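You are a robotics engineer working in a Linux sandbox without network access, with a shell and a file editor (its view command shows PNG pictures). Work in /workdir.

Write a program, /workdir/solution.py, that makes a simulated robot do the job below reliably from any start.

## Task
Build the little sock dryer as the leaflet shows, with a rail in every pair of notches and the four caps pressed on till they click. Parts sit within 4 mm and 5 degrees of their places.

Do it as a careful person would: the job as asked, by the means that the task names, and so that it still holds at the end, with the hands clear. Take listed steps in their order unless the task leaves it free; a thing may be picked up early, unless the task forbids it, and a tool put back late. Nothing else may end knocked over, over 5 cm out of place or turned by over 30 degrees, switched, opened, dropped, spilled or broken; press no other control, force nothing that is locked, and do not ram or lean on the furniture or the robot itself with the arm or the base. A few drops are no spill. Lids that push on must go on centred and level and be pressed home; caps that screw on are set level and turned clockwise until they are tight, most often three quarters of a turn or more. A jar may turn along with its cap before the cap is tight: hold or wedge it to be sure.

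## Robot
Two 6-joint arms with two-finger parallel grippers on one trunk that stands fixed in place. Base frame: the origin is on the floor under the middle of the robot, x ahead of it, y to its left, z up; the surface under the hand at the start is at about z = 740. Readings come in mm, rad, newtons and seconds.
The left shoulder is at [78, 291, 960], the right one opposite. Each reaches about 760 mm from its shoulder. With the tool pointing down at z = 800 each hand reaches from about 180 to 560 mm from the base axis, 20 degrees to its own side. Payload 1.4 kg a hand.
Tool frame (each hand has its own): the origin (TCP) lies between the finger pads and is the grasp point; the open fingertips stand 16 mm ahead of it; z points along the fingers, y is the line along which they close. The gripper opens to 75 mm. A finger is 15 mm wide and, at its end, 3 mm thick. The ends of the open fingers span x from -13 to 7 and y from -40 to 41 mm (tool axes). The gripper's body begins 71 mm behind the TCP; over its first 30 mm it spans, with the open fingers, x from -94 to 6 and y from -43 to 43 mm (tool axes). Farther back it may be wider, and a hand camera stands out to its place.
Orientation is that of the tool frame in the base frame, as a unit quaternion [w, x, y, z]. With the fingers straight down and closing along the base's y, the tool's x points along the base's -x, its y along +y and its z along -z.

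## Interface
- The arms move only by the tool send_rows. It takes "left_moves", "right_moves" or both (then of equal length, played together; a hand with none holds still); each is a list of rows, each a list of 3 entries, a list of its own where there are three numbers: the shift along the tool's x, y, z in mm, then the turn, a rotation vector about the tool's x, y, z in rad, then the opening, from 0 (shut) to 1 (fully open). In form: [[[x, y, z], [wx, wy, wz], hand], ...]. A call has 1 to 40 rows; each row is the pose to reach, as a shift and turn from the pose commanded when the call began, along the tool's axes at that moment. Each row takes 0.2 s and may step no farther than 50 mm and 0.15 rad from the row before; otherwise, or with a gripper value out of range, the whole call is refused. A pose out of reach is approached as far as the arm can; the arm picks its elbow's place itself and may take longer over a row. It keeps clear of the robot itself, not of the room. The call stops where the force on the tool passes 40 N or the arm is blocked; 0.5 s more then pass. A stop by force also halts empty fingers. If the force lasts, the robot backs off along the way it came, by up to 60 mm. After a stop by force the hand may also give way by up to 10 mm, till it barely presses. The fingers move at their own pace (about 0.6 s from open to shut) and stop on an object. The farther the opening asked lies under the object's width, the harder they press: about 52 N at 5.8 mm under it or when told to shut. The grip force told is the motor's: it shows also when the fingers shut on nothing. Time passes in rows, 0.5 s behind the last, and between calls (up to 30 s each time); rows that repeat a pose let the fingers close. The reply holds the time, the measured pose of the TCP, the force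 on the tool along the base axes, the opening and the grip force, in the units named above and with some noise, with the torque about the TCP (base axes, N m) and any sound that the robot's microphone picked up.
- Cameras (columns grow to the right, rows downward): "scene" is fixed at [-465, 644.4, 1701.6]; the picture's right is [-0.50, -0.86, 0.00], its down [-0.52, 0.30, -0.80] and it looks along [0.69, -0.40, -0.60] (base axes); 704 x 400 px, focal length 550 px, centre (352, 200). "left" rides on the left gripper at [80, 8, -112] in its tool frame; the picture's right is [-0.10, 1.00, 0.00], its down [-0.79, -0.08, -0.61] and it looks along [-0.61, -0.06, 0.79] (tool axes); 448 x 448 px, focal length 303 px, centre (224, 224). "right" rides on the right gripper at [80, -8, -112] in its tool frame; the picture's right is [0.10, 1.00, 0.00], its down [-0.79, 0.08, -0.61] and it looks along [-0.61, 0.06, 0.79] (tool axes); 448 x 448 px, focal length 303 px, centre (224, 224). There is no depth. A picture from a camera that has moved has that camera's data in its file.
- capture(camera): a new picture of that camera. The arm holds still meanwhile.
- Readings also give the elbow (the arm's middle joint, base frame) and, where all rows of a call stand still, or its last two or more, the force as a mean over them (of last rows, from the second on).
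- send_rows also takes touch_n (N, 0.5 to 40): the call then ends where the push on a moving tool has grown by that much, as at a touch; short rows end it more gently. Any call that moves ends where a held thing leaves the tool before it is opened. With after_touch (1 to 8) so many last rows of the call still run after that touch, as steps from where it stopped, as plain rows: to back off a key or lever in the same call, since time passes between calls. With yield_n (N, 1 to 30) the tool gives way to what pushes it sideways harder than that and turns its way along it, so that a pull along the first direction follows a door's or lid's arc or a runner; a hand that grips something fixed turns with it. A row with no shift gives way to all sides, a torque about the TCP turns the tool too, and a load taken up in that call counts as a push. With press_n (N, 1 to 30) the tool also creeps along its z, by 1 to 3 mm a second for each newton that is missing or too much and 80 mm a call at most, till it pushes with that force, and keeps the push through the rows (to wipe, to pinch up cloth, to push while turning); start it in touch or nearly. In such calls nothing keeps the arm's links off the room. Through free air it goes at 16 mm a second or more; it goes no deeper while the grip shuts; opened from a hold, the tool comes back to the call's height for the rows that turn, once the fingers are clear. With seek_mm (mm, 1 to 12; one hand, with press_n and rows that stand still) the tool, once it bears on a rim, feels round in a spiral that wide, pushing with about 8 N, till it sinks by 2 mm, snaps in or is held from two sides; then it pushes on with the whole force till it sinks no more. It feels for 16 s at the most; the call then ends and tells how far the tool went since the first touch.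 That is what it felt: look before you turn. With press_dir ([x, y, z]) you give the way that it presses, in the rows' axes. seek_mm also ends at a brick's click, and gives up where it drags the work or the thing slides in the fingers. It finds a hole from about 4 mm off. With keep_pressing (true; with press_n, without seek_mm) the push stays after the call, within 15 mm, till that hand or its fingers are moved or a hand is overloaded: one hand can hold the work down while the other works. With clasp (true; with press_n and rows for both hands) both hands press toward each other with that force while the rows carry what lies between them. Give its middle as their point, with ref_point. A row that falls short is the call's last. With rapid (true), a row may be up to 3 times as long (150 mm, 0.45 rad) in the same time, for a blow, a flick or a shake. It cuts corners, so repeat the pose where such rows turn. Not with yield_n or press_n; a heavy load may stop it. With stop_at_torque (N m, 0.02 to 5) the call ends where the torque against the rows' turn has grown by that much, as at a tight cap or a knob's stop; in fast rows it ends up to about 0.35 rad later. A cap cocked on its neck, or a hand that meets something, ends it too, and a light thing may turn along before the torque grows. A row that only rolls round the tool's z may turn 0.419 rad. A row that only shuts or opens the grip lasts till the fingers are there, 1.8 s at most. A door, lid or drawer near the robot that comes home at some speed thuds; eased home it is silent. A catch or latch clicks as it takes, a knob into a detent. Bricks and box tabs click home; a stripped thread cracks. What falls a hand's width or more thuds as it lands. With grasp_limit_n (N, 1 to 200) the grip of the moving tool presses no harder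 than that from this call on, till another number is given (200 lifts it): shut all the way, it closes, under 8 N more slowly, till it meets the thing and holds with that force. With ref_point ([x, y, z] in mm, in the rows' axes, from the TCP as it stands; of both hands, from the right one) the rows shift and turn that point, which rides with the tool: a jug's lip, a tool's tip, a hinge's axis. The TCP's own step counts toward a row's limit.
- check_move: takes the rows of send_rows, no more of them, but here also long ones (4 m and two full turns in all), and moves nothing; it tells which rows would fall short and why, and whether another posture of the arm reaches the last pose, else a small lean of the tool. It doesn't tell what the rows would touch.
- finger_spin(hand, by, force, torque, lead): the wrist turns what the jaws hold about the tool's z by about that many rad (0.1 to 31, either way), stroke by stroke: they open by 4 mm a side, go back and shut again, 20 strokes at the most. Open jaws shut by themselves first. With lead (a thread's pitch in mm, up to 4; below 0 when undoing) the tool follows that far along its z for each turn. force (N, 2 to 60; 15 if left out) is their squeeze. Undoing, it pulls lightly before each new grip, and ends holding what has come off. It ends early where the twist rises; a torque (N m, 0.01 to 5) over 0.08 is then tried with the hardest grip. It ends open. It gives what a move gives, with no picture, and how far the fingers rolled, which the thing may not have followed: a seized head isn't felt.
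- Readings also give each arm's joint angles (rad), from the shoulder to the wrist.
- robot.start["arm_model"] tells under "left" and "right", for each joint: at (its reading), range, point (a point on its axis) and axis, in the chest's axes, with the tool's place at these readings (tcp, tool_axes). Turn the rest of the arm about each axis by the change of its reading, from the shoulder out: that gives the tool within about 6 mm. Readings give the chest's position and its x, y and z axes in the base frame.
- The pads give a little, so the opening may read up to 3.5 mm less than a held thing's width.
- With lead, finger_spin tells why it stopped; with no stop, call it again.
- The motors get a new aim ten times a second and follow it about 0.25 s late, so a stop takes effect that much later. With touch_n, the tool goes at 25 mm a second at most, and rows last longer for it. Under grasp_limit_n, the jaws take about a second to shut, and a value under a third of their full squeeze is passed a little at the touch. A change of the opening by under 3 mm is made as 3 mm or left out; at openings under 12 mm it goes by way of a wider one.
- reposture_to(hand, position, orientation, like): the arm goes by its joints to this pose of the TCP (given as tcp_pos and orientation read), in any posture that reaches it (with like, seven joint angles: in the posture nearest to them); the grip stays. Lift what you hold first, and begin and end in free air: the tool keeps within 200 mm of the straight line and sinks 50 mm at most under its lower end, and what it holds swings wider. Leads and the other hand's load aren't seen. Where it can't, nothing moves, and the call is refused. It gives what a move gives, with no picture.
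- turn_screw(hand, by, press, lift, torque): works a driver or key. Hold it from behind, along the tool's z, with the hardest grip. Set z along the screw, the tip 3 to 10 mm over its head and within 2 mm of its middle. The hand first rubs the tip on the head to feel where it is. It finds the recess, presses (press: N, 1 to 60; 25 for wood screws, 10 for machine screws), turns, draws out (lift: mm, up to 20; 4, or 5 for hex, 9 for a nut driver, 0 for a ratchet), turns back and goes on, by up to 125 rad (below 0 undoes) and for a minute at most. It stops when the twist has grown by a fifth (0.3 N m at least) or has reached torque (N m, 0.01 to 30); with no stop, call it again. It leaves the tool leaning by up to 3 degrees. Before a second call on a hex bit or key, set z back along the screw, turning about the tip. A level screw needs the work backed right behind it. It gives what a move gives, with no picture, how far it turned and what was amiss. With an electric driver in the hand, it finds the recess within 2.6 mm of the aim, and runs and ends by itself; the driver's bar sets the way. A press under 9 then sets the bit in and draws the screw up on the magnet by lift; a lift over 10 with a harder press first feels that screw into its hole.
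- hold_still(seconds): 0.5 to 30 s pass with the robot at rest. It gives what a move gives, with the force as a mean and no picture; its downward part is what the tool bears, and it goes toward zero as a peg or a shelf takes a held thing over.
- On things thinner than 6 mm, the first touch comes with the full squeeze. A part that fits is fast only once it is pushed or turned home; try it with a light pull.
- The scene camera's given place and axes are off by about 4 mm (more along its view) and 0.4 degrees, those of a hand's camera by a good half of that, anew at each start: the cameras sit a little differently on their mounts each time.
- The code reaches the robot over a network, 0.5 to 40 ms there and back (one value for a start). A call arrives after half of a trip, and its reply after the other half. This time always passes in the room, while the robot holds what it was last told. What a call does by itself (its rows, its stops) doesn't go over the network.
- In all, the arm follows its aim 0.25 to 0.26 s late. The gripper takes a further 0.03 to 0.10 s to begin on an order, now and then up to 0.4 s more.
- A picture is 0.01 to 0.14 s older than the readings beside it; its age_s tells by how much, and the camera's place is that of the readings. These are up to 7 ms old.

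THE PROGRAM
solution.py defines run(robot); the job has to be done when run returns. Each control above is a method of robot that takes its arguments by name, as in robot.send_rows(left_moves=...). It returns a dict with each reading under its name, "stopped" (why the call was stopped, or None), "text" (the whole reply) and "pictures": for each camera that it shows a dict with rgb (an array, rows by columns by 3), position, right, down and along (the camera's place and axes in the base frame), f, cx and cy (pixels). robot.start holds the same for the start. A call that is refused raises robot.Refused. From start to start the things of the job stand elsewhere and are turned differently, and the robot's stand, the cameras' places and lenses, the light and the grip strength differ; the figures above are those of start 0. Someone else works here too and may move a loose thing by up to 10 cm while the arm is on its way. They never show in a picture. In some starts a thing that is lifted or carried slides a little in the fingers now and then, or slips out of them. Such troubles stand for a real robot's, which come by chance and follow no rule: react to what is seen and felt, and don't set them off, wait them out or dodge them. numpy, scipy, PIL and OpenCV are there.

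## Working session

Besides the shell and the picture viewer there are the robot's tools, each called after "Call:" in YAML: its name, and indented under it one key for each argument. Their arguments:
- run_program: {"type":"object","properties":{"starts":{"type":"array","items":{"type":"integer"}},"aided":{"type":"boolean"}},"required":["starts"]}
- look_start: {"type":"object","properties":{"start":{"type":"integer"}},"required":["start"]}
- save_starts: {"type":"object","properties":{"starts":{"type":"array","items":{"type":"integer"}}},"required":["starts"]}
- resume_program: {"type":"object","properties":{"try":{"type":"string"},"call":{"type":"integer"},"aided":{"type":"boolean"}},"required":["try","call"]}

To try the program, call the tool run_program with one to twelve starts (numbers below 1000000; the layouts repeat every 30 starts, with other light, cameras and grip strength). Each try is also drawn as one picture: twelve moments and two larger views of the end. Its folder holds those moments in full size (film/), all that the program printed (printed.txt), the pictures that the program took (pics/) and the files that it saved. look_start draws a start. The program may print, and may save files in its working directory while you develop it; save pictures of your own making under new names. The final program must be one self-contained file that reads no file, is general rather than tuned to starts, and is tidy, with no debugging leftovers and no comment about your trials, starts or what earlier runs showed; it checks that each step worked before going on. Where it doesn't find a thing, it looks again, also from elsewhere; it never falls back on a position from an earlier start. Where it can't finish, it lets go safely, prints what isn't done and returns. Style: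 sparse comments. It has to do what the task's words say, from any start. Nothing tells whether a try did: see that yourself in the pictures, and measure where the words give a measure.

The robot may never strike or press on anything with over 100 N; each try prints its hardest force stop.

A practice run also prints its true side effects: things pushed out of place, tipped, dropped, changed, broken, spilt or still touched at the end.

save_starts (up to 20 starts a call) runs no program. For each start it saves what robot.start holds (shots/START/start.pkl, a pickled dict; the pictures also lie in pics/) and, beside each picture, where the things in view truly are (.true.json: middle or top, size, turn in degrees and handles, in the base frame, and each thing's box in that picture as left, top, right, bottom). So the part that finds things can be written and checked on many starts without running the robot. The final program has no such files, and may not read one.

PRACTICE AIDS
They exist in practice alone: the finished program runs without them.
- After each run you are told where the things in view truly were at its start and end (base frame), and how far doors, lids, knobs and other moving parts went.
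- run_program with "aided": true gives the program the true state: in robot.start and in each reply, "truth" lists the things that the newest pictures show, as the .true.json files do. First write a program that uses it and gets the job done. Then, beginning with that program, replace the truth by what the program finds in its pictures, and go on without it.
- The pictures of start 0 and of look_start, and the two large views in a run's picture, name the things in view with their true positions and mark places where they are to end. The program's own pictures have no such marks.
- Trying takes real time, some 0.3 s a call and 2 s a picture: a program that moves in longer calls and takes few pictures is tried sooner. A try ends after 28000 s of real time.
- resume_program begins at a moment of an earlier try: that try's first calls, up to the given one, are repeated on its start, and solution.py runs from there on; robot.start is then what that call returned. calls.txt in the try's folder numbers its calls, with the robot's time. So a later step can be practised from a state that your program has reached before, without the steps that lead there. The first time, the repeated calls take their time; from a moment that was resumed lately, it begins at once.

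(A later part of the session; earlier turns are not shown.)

```bash
cd /workdir && cat src/j_search.py; cat dev/harness.py; cat dev/lg; cat dev/devsol.py; cat dev/build.py
```

```text
# ---------------------------------------------------------------- looking for things

def overviews(hand):
    """High postures from which a hand's camera sees its side of the table."""
    far, near = (-0.22, -0.02, -0.08), (-0.3, 0.25, -0.08)
    return [np.array([yaw * SIDE[hand], *pitches, 0, 0]) for yaw, pitches in ((0.2, far), (0.1, near), (-0.55, near), (-0.5, far))]


# half turns that change a part's outline only a little
REVERSALS = {"wide": rot(0, PI), "narrow": rot(0, PI), "upright": rot(0, PI)}


class Finder:
    def __init__(self, hands):
        self.hands, self.world = hands, hands.world

    def clues(self, views):
        scene = self.world.scene(self.world.of_kind("board", "tray"))
        return [Clues(view, scene) for view in views]

    def tour(self, stray):
        views = []
        for arm in self.hands.free_arms():
            for posture in overviews(arm.hand):
                posture = posture + stray * RNG.uniform(-1, 1, 6) * (0.3, 0, 0, 0, 0.1, 0.5)
                if self.hands.space(arm, gap=75.0).clearance(posture)[0] > 20:
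                    with suppress(Trouble):
                        self.hands.travel(arm, posture, opening=75.0)
                        views.append(self.world.picture(arm))
            with suppress(Trouble):
                self.hands.park(arm)
        return views

    def survey(self):
        """Learns the arms' faults from the base, then finds the holders, their stock and what lies loose."""
        world = self.world
        for attempt in range(3):
            views = self.tour(attempt > 0)
            if (world.base.known or self.anchor(views)) and all(p.known or self.add_holder(p, views) for p in (world.tray, world.board)):
                break
        else:
            raise Trouble("the base, the board or the tray was not found")
        world.site = world.board.pose
        for view in views:
            world.review(view, [world.base])
        for part in [p for p in world.parts if p.known and p.parent is not None and p.kind != "upright"]:
            _, share, length = fit(part.shape, part.pose, spread_about(part.shape.middle, 1, 0.3), views, world.scene([part]), 100)
            dbg("stock", part.kind, share, length)
            part.known = part.sure = share > 0.4
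        around = apply(world.base.pose, np.c_[np.linspace(-80, 80, 20), np.resize([-45, 45], 20), np.zeros(20)])
        world.front_edge = table_edge([Clues(v, world.scene()) for v in views], around, (world.board.middle[1], world.tray.middle[1]))
        self.sweep(views, ["wide", "narrow", "upright", "rail"])
        self.sweep(views, ["cap"])

    def anchor(self, views):
        world, base = self.world, self.world.base
        found = [(*hunt(PROBES["base"][0], [clues], self.allowed(), 3000), clues.view) for clues in self.clues(views)]
        dbg("anchor", np.array([f[1] for f in found]) * 100)
        found = sorted([f for f in found if f[1] > 0.4], key=lambda f: -f[1])
        if not found:
            return False
        base.put(None, found[0][0], spread_about((0, 0, 0), (30, 30, 0.1), (0.02, 0.02, 5)))
        base.known = self.confirm(base, [view for _, _, view in found])
        return base.known

    def confirm(self, part, views):
        """Corrects the estimate with earlier views; True if any of them shows a part where it is thought to be."""
        return any([self.world.review(view) and part.found for view in views])

    def add_holder(self, holder, views):
        world = self.world
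        for view in views:
            with view.arm.as_at(view):
                world.aim(view)
        pose, score = hunt(PROBES[holder.kind][0], self.clues(views), self.allowed(), 8000)
        flat = spread_about(holder.shape.middle, (4, 4, 0.1), (0.02, 0.02, 1))
        dbg("holder", holder.kind, score, pose[:3, 3], heading(pose) / DEG)
        if score < 0.7:
            return False
        holder.put(None, pose, flat)
        for kind, local in STOCK[holder.kind]:
            play = {"upright": (0.3, 0.4), "rail": ((2, 0.5, 0.5), 0.1)}.get(kind, ((1, 1, 0.3), (0.1, 0.1, 0.5)))
            part = next(p for p in world.of_kind(kind) if not p.known)
            part.put(holder, local, spread_about((0, 0, 15), *play))
            part.sure = True
        return True

    def allowed(self, centre=None, radius=None):
        site = self.world.site

        def test(points):
            good = (points[:, 0] > 150) & (points[:, 0] < 850) & (centre is None or norm(points[:, :2] - centre[:2]) < radius)
            for pose, half, _, _ in [] if site is None else moved(site, SURROUNDINGS):
                good &= (np.abs(apply(inv(pose), points)) > half)[:, :2].any(1)
            return good
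        return test

    def best_fit(self, guesses, views, least):
        """The part and pose that explain the views best, of guesses (part, pose, how vague); None if none does."""
        fits = [(*fit(p.shape, pose, loose_spread(p.shape, scale), views, self.world.scene()), p) for p, pose, scale in guesses]
        dbg_fits(fits)
        scored = []
        for pose, share, length, part in fits:
            share -= 0.03 * max(TABLE - 2 - apply(pose, part.shape.corners)[:, 2].min(), 0)
            if share > least and length > min(2 * part.shape.size, 50):
                scored.append((share ** 2 * length, part, pose))
        return max(scored, key=lambda s: s[0])[1:] if scored else None

    def recognise(self, views, kinds, allowed, hints=(), least=0.3):
        """Explains what is unknown in the views by the parts that are missing; hints are guesses to try as well."""
        world, clues = self.world, self.clues(views)
        while missing := {p.kind: p for p in world.of_kind(*kinds) + [hint[0] for hint in hints] if not p.known}:
            guesses = [hint for hint in hints if not hint[0].known]
            for kind, part in missing.items():
                hunts = [hunt(probes, clues, allowed) for probes in PROBES[kind]]
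                guesses += [(part, pose, 0.4) for pose, score in hunts if score > max(0.3, 0.6 * max(s for _, s in hunts))]
            best = self.best_fit(guesses, views, least)
            if best is None:
                break
            part, pose = best
            if part.kind in REVERSALS:
                other_way = pose @ shift_by(part.shape.middle) @ REVERSALS[part.kind] @ shift_by(-part.shape.middle)
                part, pose = self.best_fit([(part, pose, 0.3), (part, other_way, 0.4)], views, least) or best
            part.put(None, pose, loose_spread(part.shape))
            part.sure = False
            for clue in clues:
                clue.cover([(pose, part.shape)])

    def close_views(self, target, size, count, along=(0, 0, 0)):
        """Pictures of a place from near by and from different sides, by preference along an axis."""
        hands, views, taken = self.hands, [], [np.array([0, 0, -1.0])]
        scene = self.world.scene(self.world.of_kind("board", "tray"))
        for arm in sorted(hands.free_arms(), key=lambda arm: norm(ROOT[arm.hand] - target)):
            postures = hands.viewpoints(arm, target, 130 + size, 220 + 1.3 * size, count=12000)[:40]
            cameras = fk(arm.hand, postures) @ arm.mount
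            rays = unit(cameras[:, :3, 3] - target)
            hidden = [Lens(c, arm.f, arm.centre).hidden(apply(inv(c), target[None]), scene)[0] for c in cameras]
            merit = 2 * np.abs(rays @ along) - np.abs(rays[:, 2] - 0.75) - hidden
            for _ in range(min(4, len(postures))):
                if len(views) == count:
                    return views
                apart = np.minimum(np.arccos(np.clip(rays @ np.transpose(taken), -1, 1)).min(1), 0.9)
                k = np.argmax(merit + apart - Space.stride(arm.posture, postures) / 5000)
                taken.append(rays[k])
                with suppress(Trouble):
                    hands.travel(arm, postures[k], opening=75.0)
                    views.append(self.world.observe(arm))
        return views

    def inspect(self, part, poses=()):
        """Looks closely at how a loose part lies, which may be at other poses too; it is unknown afterwards if it is not there."""
        world, middle = self.world, part.middle
        hints = [(part, part.pose, 0.5), (part, part.pose, 2)] + [(part, pose, 1.2) for pose in poses]
        part.known, part.blocking = False, True
        views = self.close_views(middle, part.shape.size, 3)
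        part.blocking = False
        for radius in (25 + 0.3 * part.shape.size, 150):
            if views and not part.known:
                self.recognise(views, [], self.allowed(middle, radius), hints, 0.5)
        if part.known and part.kind == "cap":
            self.check_cap(part, views)
        if part.known:
            self.confirm(part, views)
            part.sure = True

    def check_cap(self, cap, views):
        """Tells which way a cap's mouth points, with more pictures of its ends if need be."""
        cap.known, cap.blocking = False, True
        pose, share, lead = turn_cap(cap.pose, views, self.world.scene())
        dbg("cap", share, lead, pose[2, 2])
        if share < 0.75 or lead < 0.1:
            views += self.close_views(cap.middle, cap.shape.size, 2, pose[:3, 2])
            pose, share, lead = turn_cap(pose, views, self.world.scene())
            dbg("cap again", share, lead, pose[2, 2])
        cap.put(None, pose, loose_spread(cap.shape, 0.5))
        cap.known, cap.blocking = share > 0.72, False

    def blind_spots(self, views):
        """Points just over the table that none of the views shows well."""
        points = np.stack(np.meshgrid(np.arange(170, 720, 25), np.arange(-500, 650, 25), TABLE + 20), -1).reshape(-1, 3)
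        points, scene = points[self.allowed()(points)], self.world.scene(self.world.of_kind("board", "tray"))
        points = points[Space("left", self.world.blocks(table=False)).distance(Cluster(6, [0, 0, 0, 0]), shift_by(points), 1) > 3]
        for view in views:
            seen = apply(inv(view.pose), points)
            points = points[~view.framed(seen, 25) | (norm(seen) > 650) | view.hidden(seen, scene)]
        return points

    def sweep(self, views, kinds):
        """Seeks the missing parts of some kinds in the views, and then in the places that these do not show."""
        world = self.world
        for looks_left in range(4, -1, -1):
            self.recognise(views, kinds, self.allowed())
            missing, spots = [part for part in world.of_kind(*kinds) if not part.known], self.blind_spots(views)
            if not (looks_left and missing and len(spots)):
                return
            target = spots[np.argmin(norm(spots - world.source(missing[0].kind).middle) + RNG.uniform(0, 200, len(spots)))]
            dbg("blind", len(spots), target)
            views += self.close_views(target, 170, 1)

    def search(self, kind):
        self.sweep([self.world.review(view) for view in self.tour(True)], [kind])

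    def find_again(self, holder):
        """Finds the base, the board or the tray, with what it holds, after it has been moved."""
        world, former = self.world, holder.pose
        others = [p for p in world.parts if holder in (p, p.parent) or p.kind in ("board", "tray")]
        for attempt in range(3):
            views = self.tour(True) if attempt else self.close_views(holder.middle, 250, 2)
            guesses = [(former, 30, 6)]
            pose, score = hunt(PROBES[holder.kind][0], [Clues(v, world.scene(others)) for v in views], self.allowed(holder.middle, 200))
            if score > 0.3:
                guesses.append((pose @ rot(2, PI * (pose[:3, 0] @ former[:3, 0] < 0)), 5, 1.5))
            fits = [fit(holder.shape, guess, spread_about(holder.shape.middle, (s, s, 0.1), (0.02, 0.02, turn)), views, world.scene([holder]), 1500)
                    for guess, s, turn in guesses]
            dbg("find again", holder.kind, score, [f[1:] for f in fits])
            pose = max(fits, key=lambda f: f[2])[0]
            holder.put(None, shift(*pose[:2, 3], TABLE) @ rot(2, heading(pose)), spread_about(holder.shape.middle, (4, 4, 0.1), (0.02, 0.02, 1.5)))
            if self.confirm(holder, views):
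                return
            holder.put(None, former, spread_about(holder.shape.middle, (4, 4, 0.1), (0.02, 0.02, 1.5)))
        raise Trouble(f"the {holder.kind} is not to be found")
"""dev harness: loads src/*.py as module 'core', logs, records replies, checkpoints"""
import os,sys,glob,pickle,time,types,re,traceback
os.environ.setdefault('OMP_NUM_THREADS','1');os.environ.setdefault('OPENBLAS_NUM_THREADS','1')
core=types.ModuleType('core');sys.modules['core']=core
for _f in sorted(glob.glob(os.environ.get('SRC','/workdir/src')+'/[a-y]_*.py')): exec(compile(open(_f).read(),_f,'exec'),core.__dict__)
from core import *
cv2.setNumThreads(1)
np.set_printoptions(precision=1,suppress=True,linewidth=190)
class Abort(BaseException): pass
class G: limit=1000;troubles=8;n=0;pic=0;out=sys.stdout;t0=time.time();clock=0;save=False
def dbg(*a):
    G.troubles-=a[0]=='TROUBLE'
    print('[%d]'%G.n,*[np.round(x,2) if isinstance(x,float) else x for x in a],file=G.out,flush=True)
def overlay(view,world,sc=2,things=None):
    im=cv2.resize(view.rgb,None,fx=sc,fy=sc,interpolation=cv2.INTER_CUBIC);things=things or world.scene()
    if things:
      for (m,sh),o in zip(things,view.outlines(things,things,500)):
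        for p,s in zip((view.pixels(apply(inv(view.pose)@m,o.points))+.5)*sc-.5,o.silhouette): cv2.circle(im,(int(p[0]*4),int(p[1]*4)),3,(255,0,0) if s else (255,255,0),-1,cv2.LINE_AA,2)
    return im
def show(ims,cols=2,f='/workdir/v/m.png'):
    ims=list(ims);ims+=[ims[0]*0]*(-len(ims)%cols);cv2.imwrite(f,np.vstack([np.hstack(ims[i:i+cols]) for i in range(0,len(ims),cols)])[...,::-1])
def name(w,p): return p.kind[:2]+str(w.of_kind(p.kind).index(p))
def dbg_view(w,arm,view):
    dbg('see',arm.hand[0],' '.join('%s:%.2f/%d'%(name(w,p),p.match,p.seen) for p in w.parts if p.match is not None))
    if G.save: cv2.imwrite('o%04d.jpg'%G.n,overlay(view,w)[...,::-1],[1,88])
def dbg_reply(r):
    if r.get('stopped'): dbg('STOPPED',r['stopped'])
    for k in r:
        if k not in('clock','stopped','text','pictures','stops so far') and not re.match('(left|right)(_| joints allow)|chest',k): dbg('REPLY',k,r[k])
def dbg_fits(fits):
    for pose,share,length,p in fits: core.dbg('guess',p.kind,'%.2f/%d'%(share,length),apply(pose,p.shape.middle),pose[2,:3],'yaw %.0f'%(heading(pose)/DEG))
core.dbg_fits=dbg_fits
def dbg_move(W,m):
    a=m.part.pose@m.from_twin@m.grip;b=m.seat.pose()@m.to_twin@m.grip;ti=lambda x:np.degrees(np.arccos(-x[2,2]))
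    dbg('MOVE',m.hand,name(W,m.part),'RELAY' if isinstance(m.seat,Spot) else '','cost %.1f w %.0f tilt %.0f>%.0f'%(m.cost,m.width,ti(a),ti(b)),'at',(m.to_twin@m.grip)[:3,3],'to',m.seat.pose()[:3,3])
core.dbg_move=dbg_move;core.dbg_check=lambda *a:checkpoint(*a)
core.dbg,core.dbg_view,core.dbg_reply=dbg,dbg_view,dbg_reply
class Proxy:
    real=None;rec=None
    def __getstate__(s): return {'x':1}
    def __getattr__(s,k):
        if k.startswith('__'): raise AttributeError(k)
        if k in('start','Refused'): return getattr(Proxy.real,k)
        def f(**a):
            if G.n>G.limit or G.troubles<0: raise Abort
            r=getattr(Proxy.real,k)(**a);G.n+=1;G.clock=r.get('clock',G.clock)
            if Proxy.rec: pickle.dump((G.n,k,a,r),Proxy.rec);Proxy.rec.flush()
            return r
        return f
class Pk(pickle.Pickler):
    def persistent_id(s,o):
        if isinstance(o,Shape):
            for k,v in SHAPES.items():
                if v is o: return k
class Up(pickle.Unpickler):
    def persistent_load(s,k): return SHAPES[k]
def checkpoint(state,tag=''):
    dbg('CHECKPOINT',tag,'clock %.0f real %.0f cpu %.0f'%(G.clock,time.time()-G.t0,time.process_time()))
    if G.save: Pk(open('ck%04d.pkl'%G.n,'wb')).dump((state,G.n,core.RNG.bit_generator.state))
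def restore(f):
    state,G.n,core.RNG.bit_generator.state=Up(open(f,'rb')).load();return state
def begin(robot):
    Proxy.real=robot;Proxy.rec=open('rec.pkl','wb');pickle.dump((0,'start',{},robot.start),Proxy.rec);G.out=open('log.txt','w');G.save=True
    return Proxy(),int(re.search(r'start(\d+)',os.getcwd()).group(1))
_picture=World.picture
def _snap(self,arm):
    view=_picture(self,arm)
    if G.snap and G.B is not None: Pk(open(G.snap+'/s%04d.pkl'%G.n,'wb')).dump((G.B,arm.hand,view.rgb,view.f,view.centre))
    return view
World.picture=_snap;G.snap=None;G.B=None
def snap(run,start,n):
    '''builder as it was just after picture n was taken, the arm and the view'''
    B,hand,rgb,f,c=Up(open('/workdir/runs/%03d_start%d/s%04d.pkl'%(run,start,n),'rb')).load();arm=B.world.arms[hand];G.n=n
    if not hasattr(B.world,'site'): B.world.site=B.world.board.pose if B.world.board.known else None
    view=View(dict(right=(1,0,0),down=(0,1,0),along=(0,0,1),position=(0,0,0),f=f,cx=c[0]+.5,cy=c[1]+.5,rgb=rgb));view.arm,view.state=arm,(arm.q,arm.slack,arm.gap)
    return B,arm,B.world.aim(view)
def snaps(run,start): return sorted(int(f[-8:-4]) for f in glob.glob('/workdir/runs/%03d_start%d/s[0-9]*.pkl'%(run,start)))
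def records(d):
    out=[];f=open(d+'/rec.pkl','rb')
    try:
        while 1: out.append(pickle.load(f))
    except EOFError: return out
exec(open('/workdir/dev/seed.py').read())

def _misfit(self,part):
    h=self.height(part);pose=inv(self.pose(h))@part.pose;o=apply(pose,self.keys.mean(0))-self.keys.mean(0)
    return np.array([o[0],o[1],h,wrap(heading(pose),PI)*(len(self.keys)==2)/DEG,-np.arcsin(pose[2,0])/DEG,np.arcsin(pose[2,1])/DEG*(self.kind!='rail')])
Seat.misfit=_misfit
#!/bin/sh
# lg RUN START [from to] : overview or detail of a log
f=$(ls -d /workdir/runs/$1_start$2*/ | head -1)log.txt
if [ -z "$3" ]; then grep -E "MOVE|TROUBLE|FORCED|STOPPED|REPLY|STUCK|DROPPED|END|BAD|Error|NOTE" $f | cut -c1-${W:-130}
else awk -v a=$3 -v b=$4 '{n=substr($1,2)+0} n>=a&&n<=b' $f | grep -v -E "${X:-^$}" | sed 's/  */ /g' | cut -c1-${W:-130}; fi
exec(open('/workdir/dev/lib.py').read())
def run(robot):
    robot,n=begin(robot)
    try:
        B=Builder(robot);G.B=B;G.snap='.';G.limit=1150;G.troubles=9
        try: B.build()
        except Trouble as t: dbg('END trouble',t)
        B.finish();checkpoint(B,'END')
    except BaseException: traceback.print_exc(file=G.out);traceback.print_exc(limit=-2)
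# joins src into one self-contained file without the dbg statements
import glob,re,ast,sys
parts=[open(f).read().rstrip('\n')+'\n' for f in sorted(glob.glob('/workdir/src/[a-y]_*.py'))]
lines=[l for l in '\n\n'.join(parts).split('\n') if not re.match(r'\s*dbg\w*\(',l)]
src='\n'.join(lines)
ast.parse(src);assert 'dbg' not in src
open(sys.argv[1] if len(sys.argv)>1 else '/workdir/solution.py','w').write(src);print(len(lines),'lines, longest',max(map(len,lines)))
```

```bash
cd /workdir && dev/lg 021 82 | tail -40; grep -n "REPLY heard" runs/021_start82/log.txt | tail
```

```text
[304] MOVE left ra1  cost 1.5 w 8 tilt 12>12 at [ 3.7 -0.   5.3] to [502.2 132.1 879.9]
[331] MOVE left ra2  cost 2.3 w 8 tilt 12>46 at [3.7 3.8 3.8] to [460.   89.4 880. ]
[361] MOVE left ra3  cost 1.5 w 8 tilt 12>19 at [3.7 1.4 5.2] to [417.7  46.8 880.2]
[390] MOVE left ra4  cost 1.4 w 8 tilt 12>12 at [ 3.7 -0.   5.3] to [393.5  21.5 880.1]
[425] NOTE audit [4, 4, 4, 4, 4] [1.3 1.4 1.  0.9 0.9]
[425] MOVE right na1  cost 4.1 w 12 tilt 42>42 at [61.2  0.  21.3] to [553.1  -2.4 963.1]
[452] MOVE right na0  cost 4.0 w 12 tilt 36>36 at [60.7  0.  22. ] to [367.1 180.6 962.8]
[508] MOVE left ca2  cost 10.8 w 17 tilt 50>50 at [ 6.6  6.6 15.5] to [573.2  18.2 989.5]
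[540] STOPPED stopped in row 7 (left hand): the arm was blocked; the commanded pose is now the measured one
[540] REPLY stopped in row 7 (left hand) the arm was blocked; the commanded pose is now the measured one
[542] STOPPED stopped in row 8 (left hand): the arm was blocked; the commanded pose is now the measured one
[542] REPLY heard snap
[542] REPLY stopped in row 8 (left hand) the arm was blocked; the commanded pose is now the measured one
[546] MOVE left ca1  cost 3.8 w 17 tilt 20>20 at [ 4.1  4.1 19.5] to [387.2 201.2 989.3]
[571] STUCK 9.5
[583] REPLY heard snap
[586] MOVE right ca0  cost 9.5 w 17 tilt 40>40 at [ 2.2  8.1 17.1] to [532.1 -23.2 989.5]
[611] REPLY heard snap
[614] MOVE left ca3  cost 3.6 w 17 tilt 20>20 at [ 4.1  4.1 19.5] to [346.6 160.9 989.3]
[644] TROUBLE the cap is not home
[644] MOVE left ca3  cost 15.7 w 17 tilt 9>10 at [ 4.1  1.1 20.4] to [347.9 159.3 989.3]
[651] REPLY heard snap
[665] TROUBLE the cap is not home
[665] MOVE left ca3  cost 17.5 w 17 tilt 19>20 at [ 0.  -0.  18.4] to [347.3 159.9 989.2]
[689] TROUBLE the cap is not home
[689] MOVE left ca3  cost 20.6 w 17 tilt 42>40 at [ 5.9 -5.9 17.1] to [347.1 159.7 989.3]
[713] TROUBLE the cap is not home
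[713] MOVE left ca3  cost 23.0 w 17 tilt 10>10 at [ 4.1  1.1 20.4] to [347.7 158.9 989.3]
[735] TROUBLE the cap is not home
[735] MOVE left ca3  cost 24.7 w 17 tilt 19>20 at [ 0.  -0.  18.4] to [347.2 159.9 989.3]
[759] TROUBLE the cap is not home
[759] MOVE left ca3  cost 27.8 w 17 tilt 49>50 at [ 0.   3.8 17.4] to [348.3 158.5 989.3]
[785] TROUBLE the cap is not home
[785] MOVE left ca3  cost 28.4 w 17 tilt 49>50 at [ 2.4  9.  15.5] to [347.2 159.5 989.4]
[807] TROUBLE the cap is not home
[807] MOVE left ca3  cost 31.2 w 17 tilt 10>10 at [ 4.1  1.1 20.4] to [346.9 159.5 989.4]
[828] TROUBLE the cap is not home
[828] MOVE left ca3  cost 33.4 w 17 tilt 19>20 at [ 0.  -0.  18.4] to [346.5 160.1 989.3]
[852] TROUBLE the cap is not home
[852] MOVE left ca3  cost 34.7 w 17 tilt 70>70 at [ 2.7  9.9 12.1] to [346.8 159.5 989.4]
567:[542] REPLY heard snap
614:[583] REPLY heard snap
638:[611] REPLY heard snap
673:[651] REPLY heard snap
```

```bash
cd /workdir && cat src/b_space.py | sed -n 1,222p
```

```text
# ---------------------------------------------------------------- collisions and paths

def beads(start, end, radius, count):
    return np.c_[np.linspace(start, end, count), np.full(count, radius)]


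class Cluster:
    """Balls (x, y, z, radius) that ride on one of the arm's frames."""

    def __init__(self, frame, *balls):
        self.frame = frame
        self.balls = np.vstack(balls).astype(float)
        self.points = np.c_[self.balls[:, :3], np.ones(len(self.balls))].T
        self.centre = (self.balls[:, :3].min(0) + self.balls[:, :3].max(0)) / 2
        self.radius = (norm(self.balls[:, :3] - self.centre) + self.balls[:, 3]).max()


# x, z and radius of the balls that fill one finger
FINGER = np.array([(4, 14, 2), (0, 14, 2), (-4, 14, 2), (4, 9, 2.3), (-2, 9, 2.3), (-8, 9, 2.3), (4, 3, 2.8), (-4, 3, 2.8),
                   (-12, 3, 2.8), (3, -5, 3.7), (-7, -5, 3.7), (-18, -5, 3.7), (2, -15, 5), (-11, -15, 5), (-24, -15, 5),
                   (0, -27, 7), (-17, -27, 7), (-35, -27, 7), (-2, -42, 9), (-21, -42, 9), (-40, -41, 9), (-56, -45, 8),
                   (-4, -59, 12), (-28, -59, 12), (-50, -59, 12), (-70, -58, 11), (-86, -61, 9)])


def arm_clusters(hand):
    side = SIDE[hand]
    fingers = [Cluster(6, np.c_[FINGER[:, 0], s * FINGER[:, 2], FINGER[:, 1:]]) for s in (-1, 1)]
    body = Cluster(6, *[beads((-80, y, -84), (-8, y, -84), 19, 4) for y in (-29, 0, 29)])
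    camera = Cluster(6, beads((-10, 0, -125), (70, 7 * side, -119), 7, 6), [84, 8 * side, -117, 19])
    wrist = Cluster(6, beads((-44, 0, -115), (-44, 0, -170), 31, 3))
    motors = Cluster(3, [0, 0, 0, 44], beads((45, 0, -30), (62, 0, -74), 38, 2))
    fore = Cluster(2, beads((60, 0, 55), (215, 0, 60), 36, 5), [0, 0, 0, 50])
    upper = Cluster(1, beads((0, 0, 50), (0, 0, 220), 42, 5))
    return fingers + [body, camera, wrist, motors, fore, upper]


def block(x0, x1, y0, y1, z0, z1, rounding=0.0):
    """A rounded box as (pose, half sizes of its core, rounding, whether it is round about its z)."""
    low, high = np.array([x0, y0, z0], float), np.array([x1, y1, z1], float)
    return shift_by((low + high) / 2), np.maximum((high - low) / 2 - rounding, 0), rounding, False


def stud(x, y, radius, z0, z1, rounding=0.5):
    return block(x - radius, x + radius, y - radius, y + radius, z0, z1, rounding)[:3] + (True,)


def moved(pose, blocks):
    return [(pose @ b[0],) + b[1:] for b in blocks]


def padded(blocks, margin):
    return [(pose, half, rounding + margin, turned) for pose, half, rounding, turned in blocks]


def arm_blocks(hand, q, gap):
    f = frames(hand, q)
    camera = 8 * SIDE[hand]
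    out = moved(f[1], [block(-42, 42, -42, 42, -42, 306, 42)]) + moved(f[2], [block(-45, 285, -40, 40, -20, 100, 36)])
    out += moved(f[3], [block(-35, 95, -40, 40, -110, 38, 33)])
    out += moved(f[6], [block(-75, -13, -31, 31, -200, -90, 30), block(-96, 8, -45, 45, -102, -66, 5),
                        block(-10, 103, camera - 19, camera + 19, -136, -98, 18)])
    for x0, z0, z1, thick in ((-13, 0, 16, 5), (-28, -15, 0, 9), (-55, -38, -15, 16), (-94, -66, -38, 24)):
        out += moved(f[6], [block(x0, 7, y, y + thick, z0, z1, 2) for y in (gap / 2, -gap / 2 - thick)])
    return out


PLATFORM = block(-110, 156, -470, 470, 815, 871)
# the robot keeps all but its cameras well away from the platform that it stands on
ROBOT_BLOCKS = [block(-110, 175, -470, 470, 797, 886, 18), PLATFORM, block(-110, -20, -45, 45, 800, 1800, 45)]
ROBOT_BLOCKS += [block(10, 110, y - 50, y + 50, 800, 1010, 50) for y in (-300, 300)]


class Space:
    """Clearance of one arm, and of what it holds, from a set of rounded boxes."""

    def __init__(self, hand, blocks, gap=75.0, load=None, horizon=40.0):
        self.hand, self.gap, self.load, self.horizon = hand, gap, load, horizon
        self.clusters, self.ends = arm_clusters(hand), []
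        poses, self.half, self.rounding, self.round = map(np.array, zip(*ROBOT_BLOCKS, *blocks))
        self.local, self.centres = inv(poses), poses[:, :3, 3]
        self.extent = (np.abs(poses[:, :3, :3]) @ self.half[..., None])[..., 0] + self.rounding[:, None]

    def distance(self, cluster, poses, first=0):
        if len(poses) > 500:
            return np.concatenate([self.distance(cluster, half, first) for half in np.array_split(poses, 2)])
        out = np.full(len(poses), self.horizon)
        if not len(poses):
            return out
        centres, reach = apply(poses, cluster.centre), cluster.radius + self.horizon
        apart = np.maximum(centres.min(0) - self.centres, self.centres - centres.max(0)) - self.extent
        near = first + np.flatnonzero(norm(np.maximum(apart[first:], 0)) < reach)
        beyond = np.maximum(np.abs(centres - self.centres[near, None]) - self.extent[near, None], 0)
        b, n = np.nonzero(np.einsum("bnk,bnk->bn", beyond, beyond) < reach ** 2)
        b = near[b]
        x, y, z = np.moveaxis(np.abs(self.local[b, :3] @ poses[n] @ cluster.points), 1, 0)
        half, turned = self.half[b].T[..., None], self.round[b, None]
        x, y, z = np.where(turned, np.hypot(x, y), x) - half[0], np.where(turned, 0, y) - half[1], z - half[2]
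        d = np.sqrt(np.maximum(x, 0) ** 2 + np.maximum(y, 0) ** 2 + np.maximum(z, 0) ** 2)
        d += np.minimum(np.maximum(np.maximum(x, y), z), 0) - cluster.balls[:, 3]
        np.minimum.at(out, n, d.min(1) - self.rounding[b])
        return out

    def finger_distance(self, tools, gap, first=0):
        return np.minimum(*[self.distance(c, tools @ shift(y=s * gap / 2), first) for c, s in zip(self.clusters, (-1, 1))])

    def clearances(self, q, gap=None):
        """Per configuration: the fingers', the rest of the arm's, and the load's clearance."""
        f = frames(self.hand, np.atleast_2d(q))
        fingers = self.finger_distance(f[:, 6], self.gap if gap is None else gap)
        firsts = 0, 1, 0, 0, len(ROBOT_BLOCKS), len(ROBOT_BLOCKS)
        rest = np.min([self.distance(c, f[:, c.frame], first) for c, first in zip(self.clusters[2:], firsts)], 0)
        load = np.full(len(f), self.horizon)
        if self.load is not None:
            load = self.distance(self.load, f[:, 6], 1)
            points = apply(f[:, 6], self.load.balls[::3, :3])
            for c in self.clusters[-3:]:
                apart = norm(points[:, :, None] - apply(f[:, c.frame], c.balls[:, :3])[:, None]) - c.balls[:, 3]
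                load = np.minimum(load, apart.min((1, 2)) - 10)
        return np.stack([fingers, rest, load], -1)

    def clearance(self, q):
        return self.clearances(q).min(-1)

    @staticmethod
    def stride(a, b):
        return np.abs(b - a) @ np.array([550, 550, 480, 330, 280, 170.0])

    def clear(self, line, need):
        """Which postures keep the clearance needed, which shrinks toward the two ends of the path."""
        ramps = [least + 0.12 * self.stride(end, line) for end, least in self.ends]
        return self.clearance(line) >= np.minimum(np.min(ramps, 0), need)

    def free(self, a, b, need):
        return self.clear(np.linspace(a, b, int(self.stride(a, b) / 22) + 2), need).all()

    def paced(self, path):
        """Rows along a path: short where it is narrow and at the end."""
        along = np.r_[0, np.cumsum([self.stride(a, b) + 1e-6 for a, b in zip(path, path[1:])])]
        def at(s):
            return np.stack([np.interp(s, along, joint) for joint in np.transpose(path)], -1)
        fine = np.linspace(0, along[-1], int(along[-1] / 10) + 2)
        pace = np.clip(2 * self.clearance(at(fine)) - 10, 12, 70)
        pace[-1] = 6
        pace = (pace + 0.4 * np.abs(fine - fine[:, None])).min(1)
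        rows = [0.0]
        while rows[-1] < along[-1]:
            rows.append(rows[-1] + np.interp(rows[-1], fine, pace))
        return at(rows[1:])

    def escape(self, q, need):
        """A short way from q to where the clearance is at least need, without getting closer to anything."""
        have = np.minimum(self.clearances(q)[0], need)
        if have.min() >= need:
            return [q]
        tool = fk(self.hand, q)
        ways = unit(np.vstack([[0, 0, 1], -tool[:3, 2], [0, 0, 1] - tool[:3, 2], RNG.normal(size=(30, 3)) + [0, 0, 0.7]]))
        steps = np.arange(1, 21) * 7.0
        best, best_score = [q], have.min() - 20
        for way in ways:
            line = ik(self.hand, shift_by(steps[:, None] * way) @ tool, 0.02)
            line = line[:np.argmin(np.r_[reachable(line), False])]
            if len(line):
                d = self.clearances(line)
                count = np.argmin(np.r_[(d >= np.minimum(have - 0.7, 8)).all(1), False])
                score = np.minimum(d[:count].min(1), need) - steps[:count] / 50
                if count and score.max() > best_score:
                    best, best_score = [q] + list(line[:score.argmax() + 1]), score.max()
            if best_score > need - 1.5:
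                break
        return best

    def path(self, start, goal, need=22.0):
        """Joint waypoints from start to goal, or None."""
        self.ends = [(q, self.clearance(q)[0] - 1) for q in (start, goal)]
        if self.free(start, goal, need):
            return [start, goal]
        out, back = self.escape(start, need), self.escape(goal, need)[::-1]
        self.ends = [(q, self.clearance(q)[0] - 1) for q in (out[-1], back[0])]
        for wanted in (need, 14):
            if middle := self.connect(out[-1], back[0], wanted):
                return out + middle[1:-1] + back
        return None

    def connect(self, start, goal, need):
        if self.free(start, goal, need):
            return [start, goal]
        trees = [([start], [-1]), ([goal], [-1])]
        for turn in range(500):
            centre = start + RNG.random() * (goal - start) + np.array([0, -0.35, -0.15, 0, 0, 0])
            aim = np.clip(centre + RNG.normal(size=6) * min(0.2 + turn / 150, 0.8), LOWEST + 0.08, HIGHEST - 0.08)
            for k in (turn % 2, 1 - turn % 2):
                nodes, parents = trees[k]
                near = int(np.argmin(self.stride(np.array(nodes), aim)))
                line = np.linspace(nodes[near], aim, int(self.stride(nodes[near], aim) / 22) + 2)
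                count = np.argmin(np.r_[self.clear(line, need), False])
                if count < min(3, len(line)):
                    break
                aim = line[count - 1]
                nodes.append(aim)
                parents.append(near)
                if k != turn % 2 and count == len(line):
                    return self.shorten(self.branch(*trees[0])[::-1] + self.branch(*trees[1])[1:], need)
        return None

    @staticmethod
    def branch(nodes, parents):
        out, k = [], len(nodes) - 1
        while k >= 0:
            out.append(nodes[k])
            k = parents[k]
        return out

    def shorten(self, path, need):
        for _ in range(25):
            if len(path) < 3:
                break
            i, j = np.sort(RNG.choice(len(path) - 1, 2, replace=False))
            a, b = (path[k] + RNG.choice([end, RNG.random()]) * (path[k + 1] - path[k]) for k, end in ((i, 0), (j, 1)))
            if self.free(a, b, need):
                path = path[:i + 1] + [a, b] + path[j + 1:]
                path = [p for k, p in enumerate(path) if k == 0 or np.abs(p - path[k - 1]).max() > 1e-6]
        return path
```

```bash
cd /workdir && W=170 dev/lg 021 82 614 690
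```

```text
[614] CHECKPOINT cap clock 1364 real 1898 cpu 262
[614] MOVE left ca3 cost 3.6 w 17 tilt 20>20 at [ 4.1 4.1 19.5] to [346.6 160.9 989.3]
[615] travel right 2 clear 26
[616] travel left 2 clear 31
[618] see l bo0:0.89/695 ca3:0.99/113
[621] take at [-0. 1. -1.6 -0.1 0.2 0. ]
[622] gap 15.7 16.8
[623] travel left 3 clear 22
[626] see l ba0:0.90/750 bo0:0.85/164 tr0:0.74/241 up0:0.81/89 up1:0.92/156 up2:0.93/125 up3:0.95/182 wi0:0.79/465 wi1:0.89/358 na0:0.54/628 na1:0.93/265 ra0:0.73/150 ra1
[626] doubt 1.05 misfit [ 4.1 3. 26.1 0. -0.5 0.6]
[627] travel right 2 clear 39
[628] watch expects 0.70 of 17
[629] see r tr0:0.44/234 up1:0.91/178 up3:0.93/180 wi0:0.92/505 na0:0.88/380 ra0:0.82/152 ra1:0.74/124 ra2:0.80/92 ra3:0.96/95 ra4:0.95/81 ra5:0.92/136 ra6:0.89/112 ra7:0
[629] doubt 0.49 misfit [ 6.1 4.7 28.3 0. -0. 0.3]
[631] settle 0.59 [ 0.5 -0.1 14.9 0. -0.1 -0.2]
[632] push to 2.9 F 0 [-1.1 -0.3 3.3 0. 0.1 -0.2] f [ 3. -1.8 2.3]
[633] push to 1.0 F 8 [ 1.4 0.6 -0.8 -0. -0.1 -0. ] f [ 1.9 -1.1 8.8]
[634] push to -1.8 F 11 [-1.3 -0.5 -2.2 0. 0.3 -0.2] f [-0.6 0.2 15. ]
[635] push to -3.2 F 14 [-0.1 0. -2.8 -0. 0. -0. ] f [-1.1 -0.7 16.9]
[636] push to -3.8 F 17 [-0.7 -0. -3. 0. 0.9 -0.3] f [-0.1 -1.6 18.8]
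[637] push to -4.0 F 20 [-0.1 0.3 -3.8 0. -0.6 0.3] f [-1.9 0.7 19.3]
[638] push to -4.8 F 24 [ 0.4 0.2 -5.6 0. 0.5 -0.1] f [-0.5 -0.6 23.6]
[639] push to -6.6 F 28 [ 1.4 0.9 -9.9 0. -0.9 0.4] f [-1.7 0.7 25.8]
[643] see r tr0:0.63/235 up1:0.90/181 up3:0.95/178 wi0:0.93/520 na0:0.87/369 ra0:0.85/155 ra1:0.73/128 ra2:0.89/96 ra3:0.94/99 ra4:1.00/84 ra5:0.91/136 ra6:0.91/117 ra7:0
[643] examine 2.65 [ 0.1 0.8 -0.1 0. -0.7 -0.1] [-0.1]
[644] see l ba0:0.90/743 bo0:0.70/168 tr0:0.75/239 up0:0.91/85 up1:0.94/161 up2:0.92/120 up3:0.97/131 wi0:0.90/459 wi1:0.89/314 na0:0.51/584 na1:0.93/230 ra0:0.68/256 ra1
[644] examine 0.62 [ 0.5 0.2 -0. 0. -0.8 -0.4] [-0.]
[644] TROUBLE the cap is not home
[644] MOVE left ca3 cost 15.7 w 17 tilt 9>10 at [ 4.1 1.1 20.4] to [347.9 159.3 989.3]
[644] travel right 2 clear 40
[645] travel left 2 clear 23
[647] see l ba0:0.85/953 bo0:0.79/533 up0:0.91/98 up1:0.96/112 up2:0.93/58 up3:0.92/105 wi0:0.87/547 wi1:0.91/149 na0:0.74/578 na1:0.98/142 ra0:0.84/206 ra1:0.92/230 ra2:
[650] take at [-0.4 0.7 -0. 0.1 0.3 0.2]
[651] REPLY heard snap
[651] gap 16.5 16.8
[652] push to -1.2 F 8 [ 0.2 -0.7 -0.6 -0. -0.4 -0.3] f [ 2. -0.6 9.5]
[653] push to -1.6 F 11 [ 0.3 -0.4 -1. 0. -0.3 -0.3] f [ 1.4 -1.3 12.4]
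[654] push to -2.0 F 14 [ 0.6 -0.6 -1.8 0. -0.3 -0.3] f [ 0.5 -1.6 15.5]
[655] push to -2.8 F 17 [ 2.6 0. -1.3 0. 0.3 -0.3] f [ 1.5 -0.8 18.9]
[656] push to -2.3 F 20 [ 0.4 -1.2 -1.7 0. -0.3 -0.1] f [-1.2 -0.5 17.6]
[657] push to -2.7 F 24 [ 2.7 -0.5 -3.1 0. -0.2 -0.2] f [-1.7 -0.1 22.9]
[658] push to -4.1 F 28 [ 0.9 -1.3 -7.4 0. -0.9 0. ] f [-1.7 2. 25.4]
[662] see r bo0:0.89/307
[662] examine 4.61 [-0. 0. -0. -0. -0. -0.] [-0.]
[663] see l ba0:0.86/978 bo0:0.83/520 up0:0.85/101 up1:0.96/125 up2:0.91/36 up3:0.87/113 wi0:0.85/567 wi1:0.93/161 na0:0.81/618 na1:0.98/122 ra0:0.83/198 ra1:0.94/234 ra2
[663] examine 2.04 [ 0.5 0. 0.1 -0. -0.3 -0.9] [0.1]
[663] travel right 4 clear 22
[664] watch expects 0.94 of 16
[665] see r ba0:0.81/98 tr0:0.56/371 up1:0.89/48 up3:0.93/143 wi0:0.74/253 wi1:0.82/107 na0:0.88/247 na1:0.94/120 ra0:0.73/290 ra1:0.71/355 ra2:0.81/345 ra3:0.87/147 ra4:
[665] examine 0.71 [ 0.1 -0. 0. -0. -0.3 -0.9] [0.]
[665] TROUBLE the cap is not home
[665] MOVE left ca3 cost 17.5 w 17 tilt 19>20 at [ 0. -0. 18.4] to [347.3 159.9 989.2]
[665] travel right 4 clear 23
[666] travel left 2 clear 23
[668] see l ba0:0.91/898 tr0:0.94/207 up0:0.96/30 wi0:0.81/207 na0:0.87/417 ra0:0.95/330 ra1:0.99/355 ra2:0.99/439 ra3:0.92/311 ra4:0.76/261 ca1:0.94/33 ca3:0.84/98
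[671] take at [-0.7 0.1 1.3 -0.1 0.1 0.1]
[672] gap 16.0 16.8
[673] push to -0.2 F 8 [-0.9 -1.5 -0.7 0. -0.2 -0.3] f [-2.3 1.5 4.4]
[674] push to -1.7 F 11 [ 0.6 -0.3 -1. 0. 0.5 -0.6] f [ 2.3 0. 11.2]
[675] push to -2.0 F 14 [-0.2 -0.7 -2.1 0. -0.1 -0.2] f [-0.9 -0.3 13.4]
[676] push to -3.1 F 17 [-0.4 0.3 -3.6 0. 0. 0.1] f [ 0.8 0.7 18.2]
[677] push to -4.6 F 20 [ 0.7 1.2 -5.6 0. -0.1 -0. ] f [-0.5 -0.1 22.3]
[678] push to -6.6 F 24 [-0.7 0.4 -8.9 0. -0.4 0.3] f [-0.6 1.8 25.2]
[679] push to -9.9 F 28 [ 1.8 2.8 -9.2 -0. 0.4 -0.2] f [ 0.5 0.2 27.4]
[683] see r bo0:0.89/306
[683] examine 4.63 [ 0. 0. -0. 0. 0. -0.] [-0.]
[684] see l ba0:0.89/911 tr0:0.97/165 up0:0.98/58 wi0:0.83/150 na0:0.87/284 ra0:0.98/338 ra1:1.00/375 ra2:0.99/466 ra3:0.95/359 ra4:0.90/305 ca3:0.58/103
[684] examine 2.43 [ 0.1 -0.1 3.5 0. 2. 0.3] [3.5]
[684] travel right 2 clear 40
[685] watch expects 1.81 of 16
[686] see r tr0:0.47/35 up1:0.93/121 up3:0.74/206 wi0:0.90/550 na0:0.92/471 ra0:0.76/34 ra1:0.72/51 ra2:0.89/96 ra3:0.85/154 ra4:0.97/94 ra5:0.74/124 ra6:0.71/133 ra7:0.8
[686] examine 1.37 [ 0.2 -0.5 0.3 0. 1.7 0.6] [0.3]
[687] travel left 2 clear 31
[688] watch expects 0.70 of 16
[689] see l ba0:0.96/557 bo0:0.81/67 tr0:0.71/189 up0:0.80/100 up1:0.94/238 up2:0.87/103 up3:0.88/218 wi0:0.94/416 wi1:0.87/274 na0:0.93/498 na1:0.97/305 ra0:0.79/180 ra1
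[689] examine 0.59 [-0. -0.2 0.3 0. 2.1 0.7] [0.3]
[689] TROUBLE the cap is not home
[689] MOVE left ca3 cost 20.6 w 17 tilt 42>40 at [ 5.9 -5.9 17.1] to [347.1 159.7 989.3]
[690] travel right 2 clear 40
```

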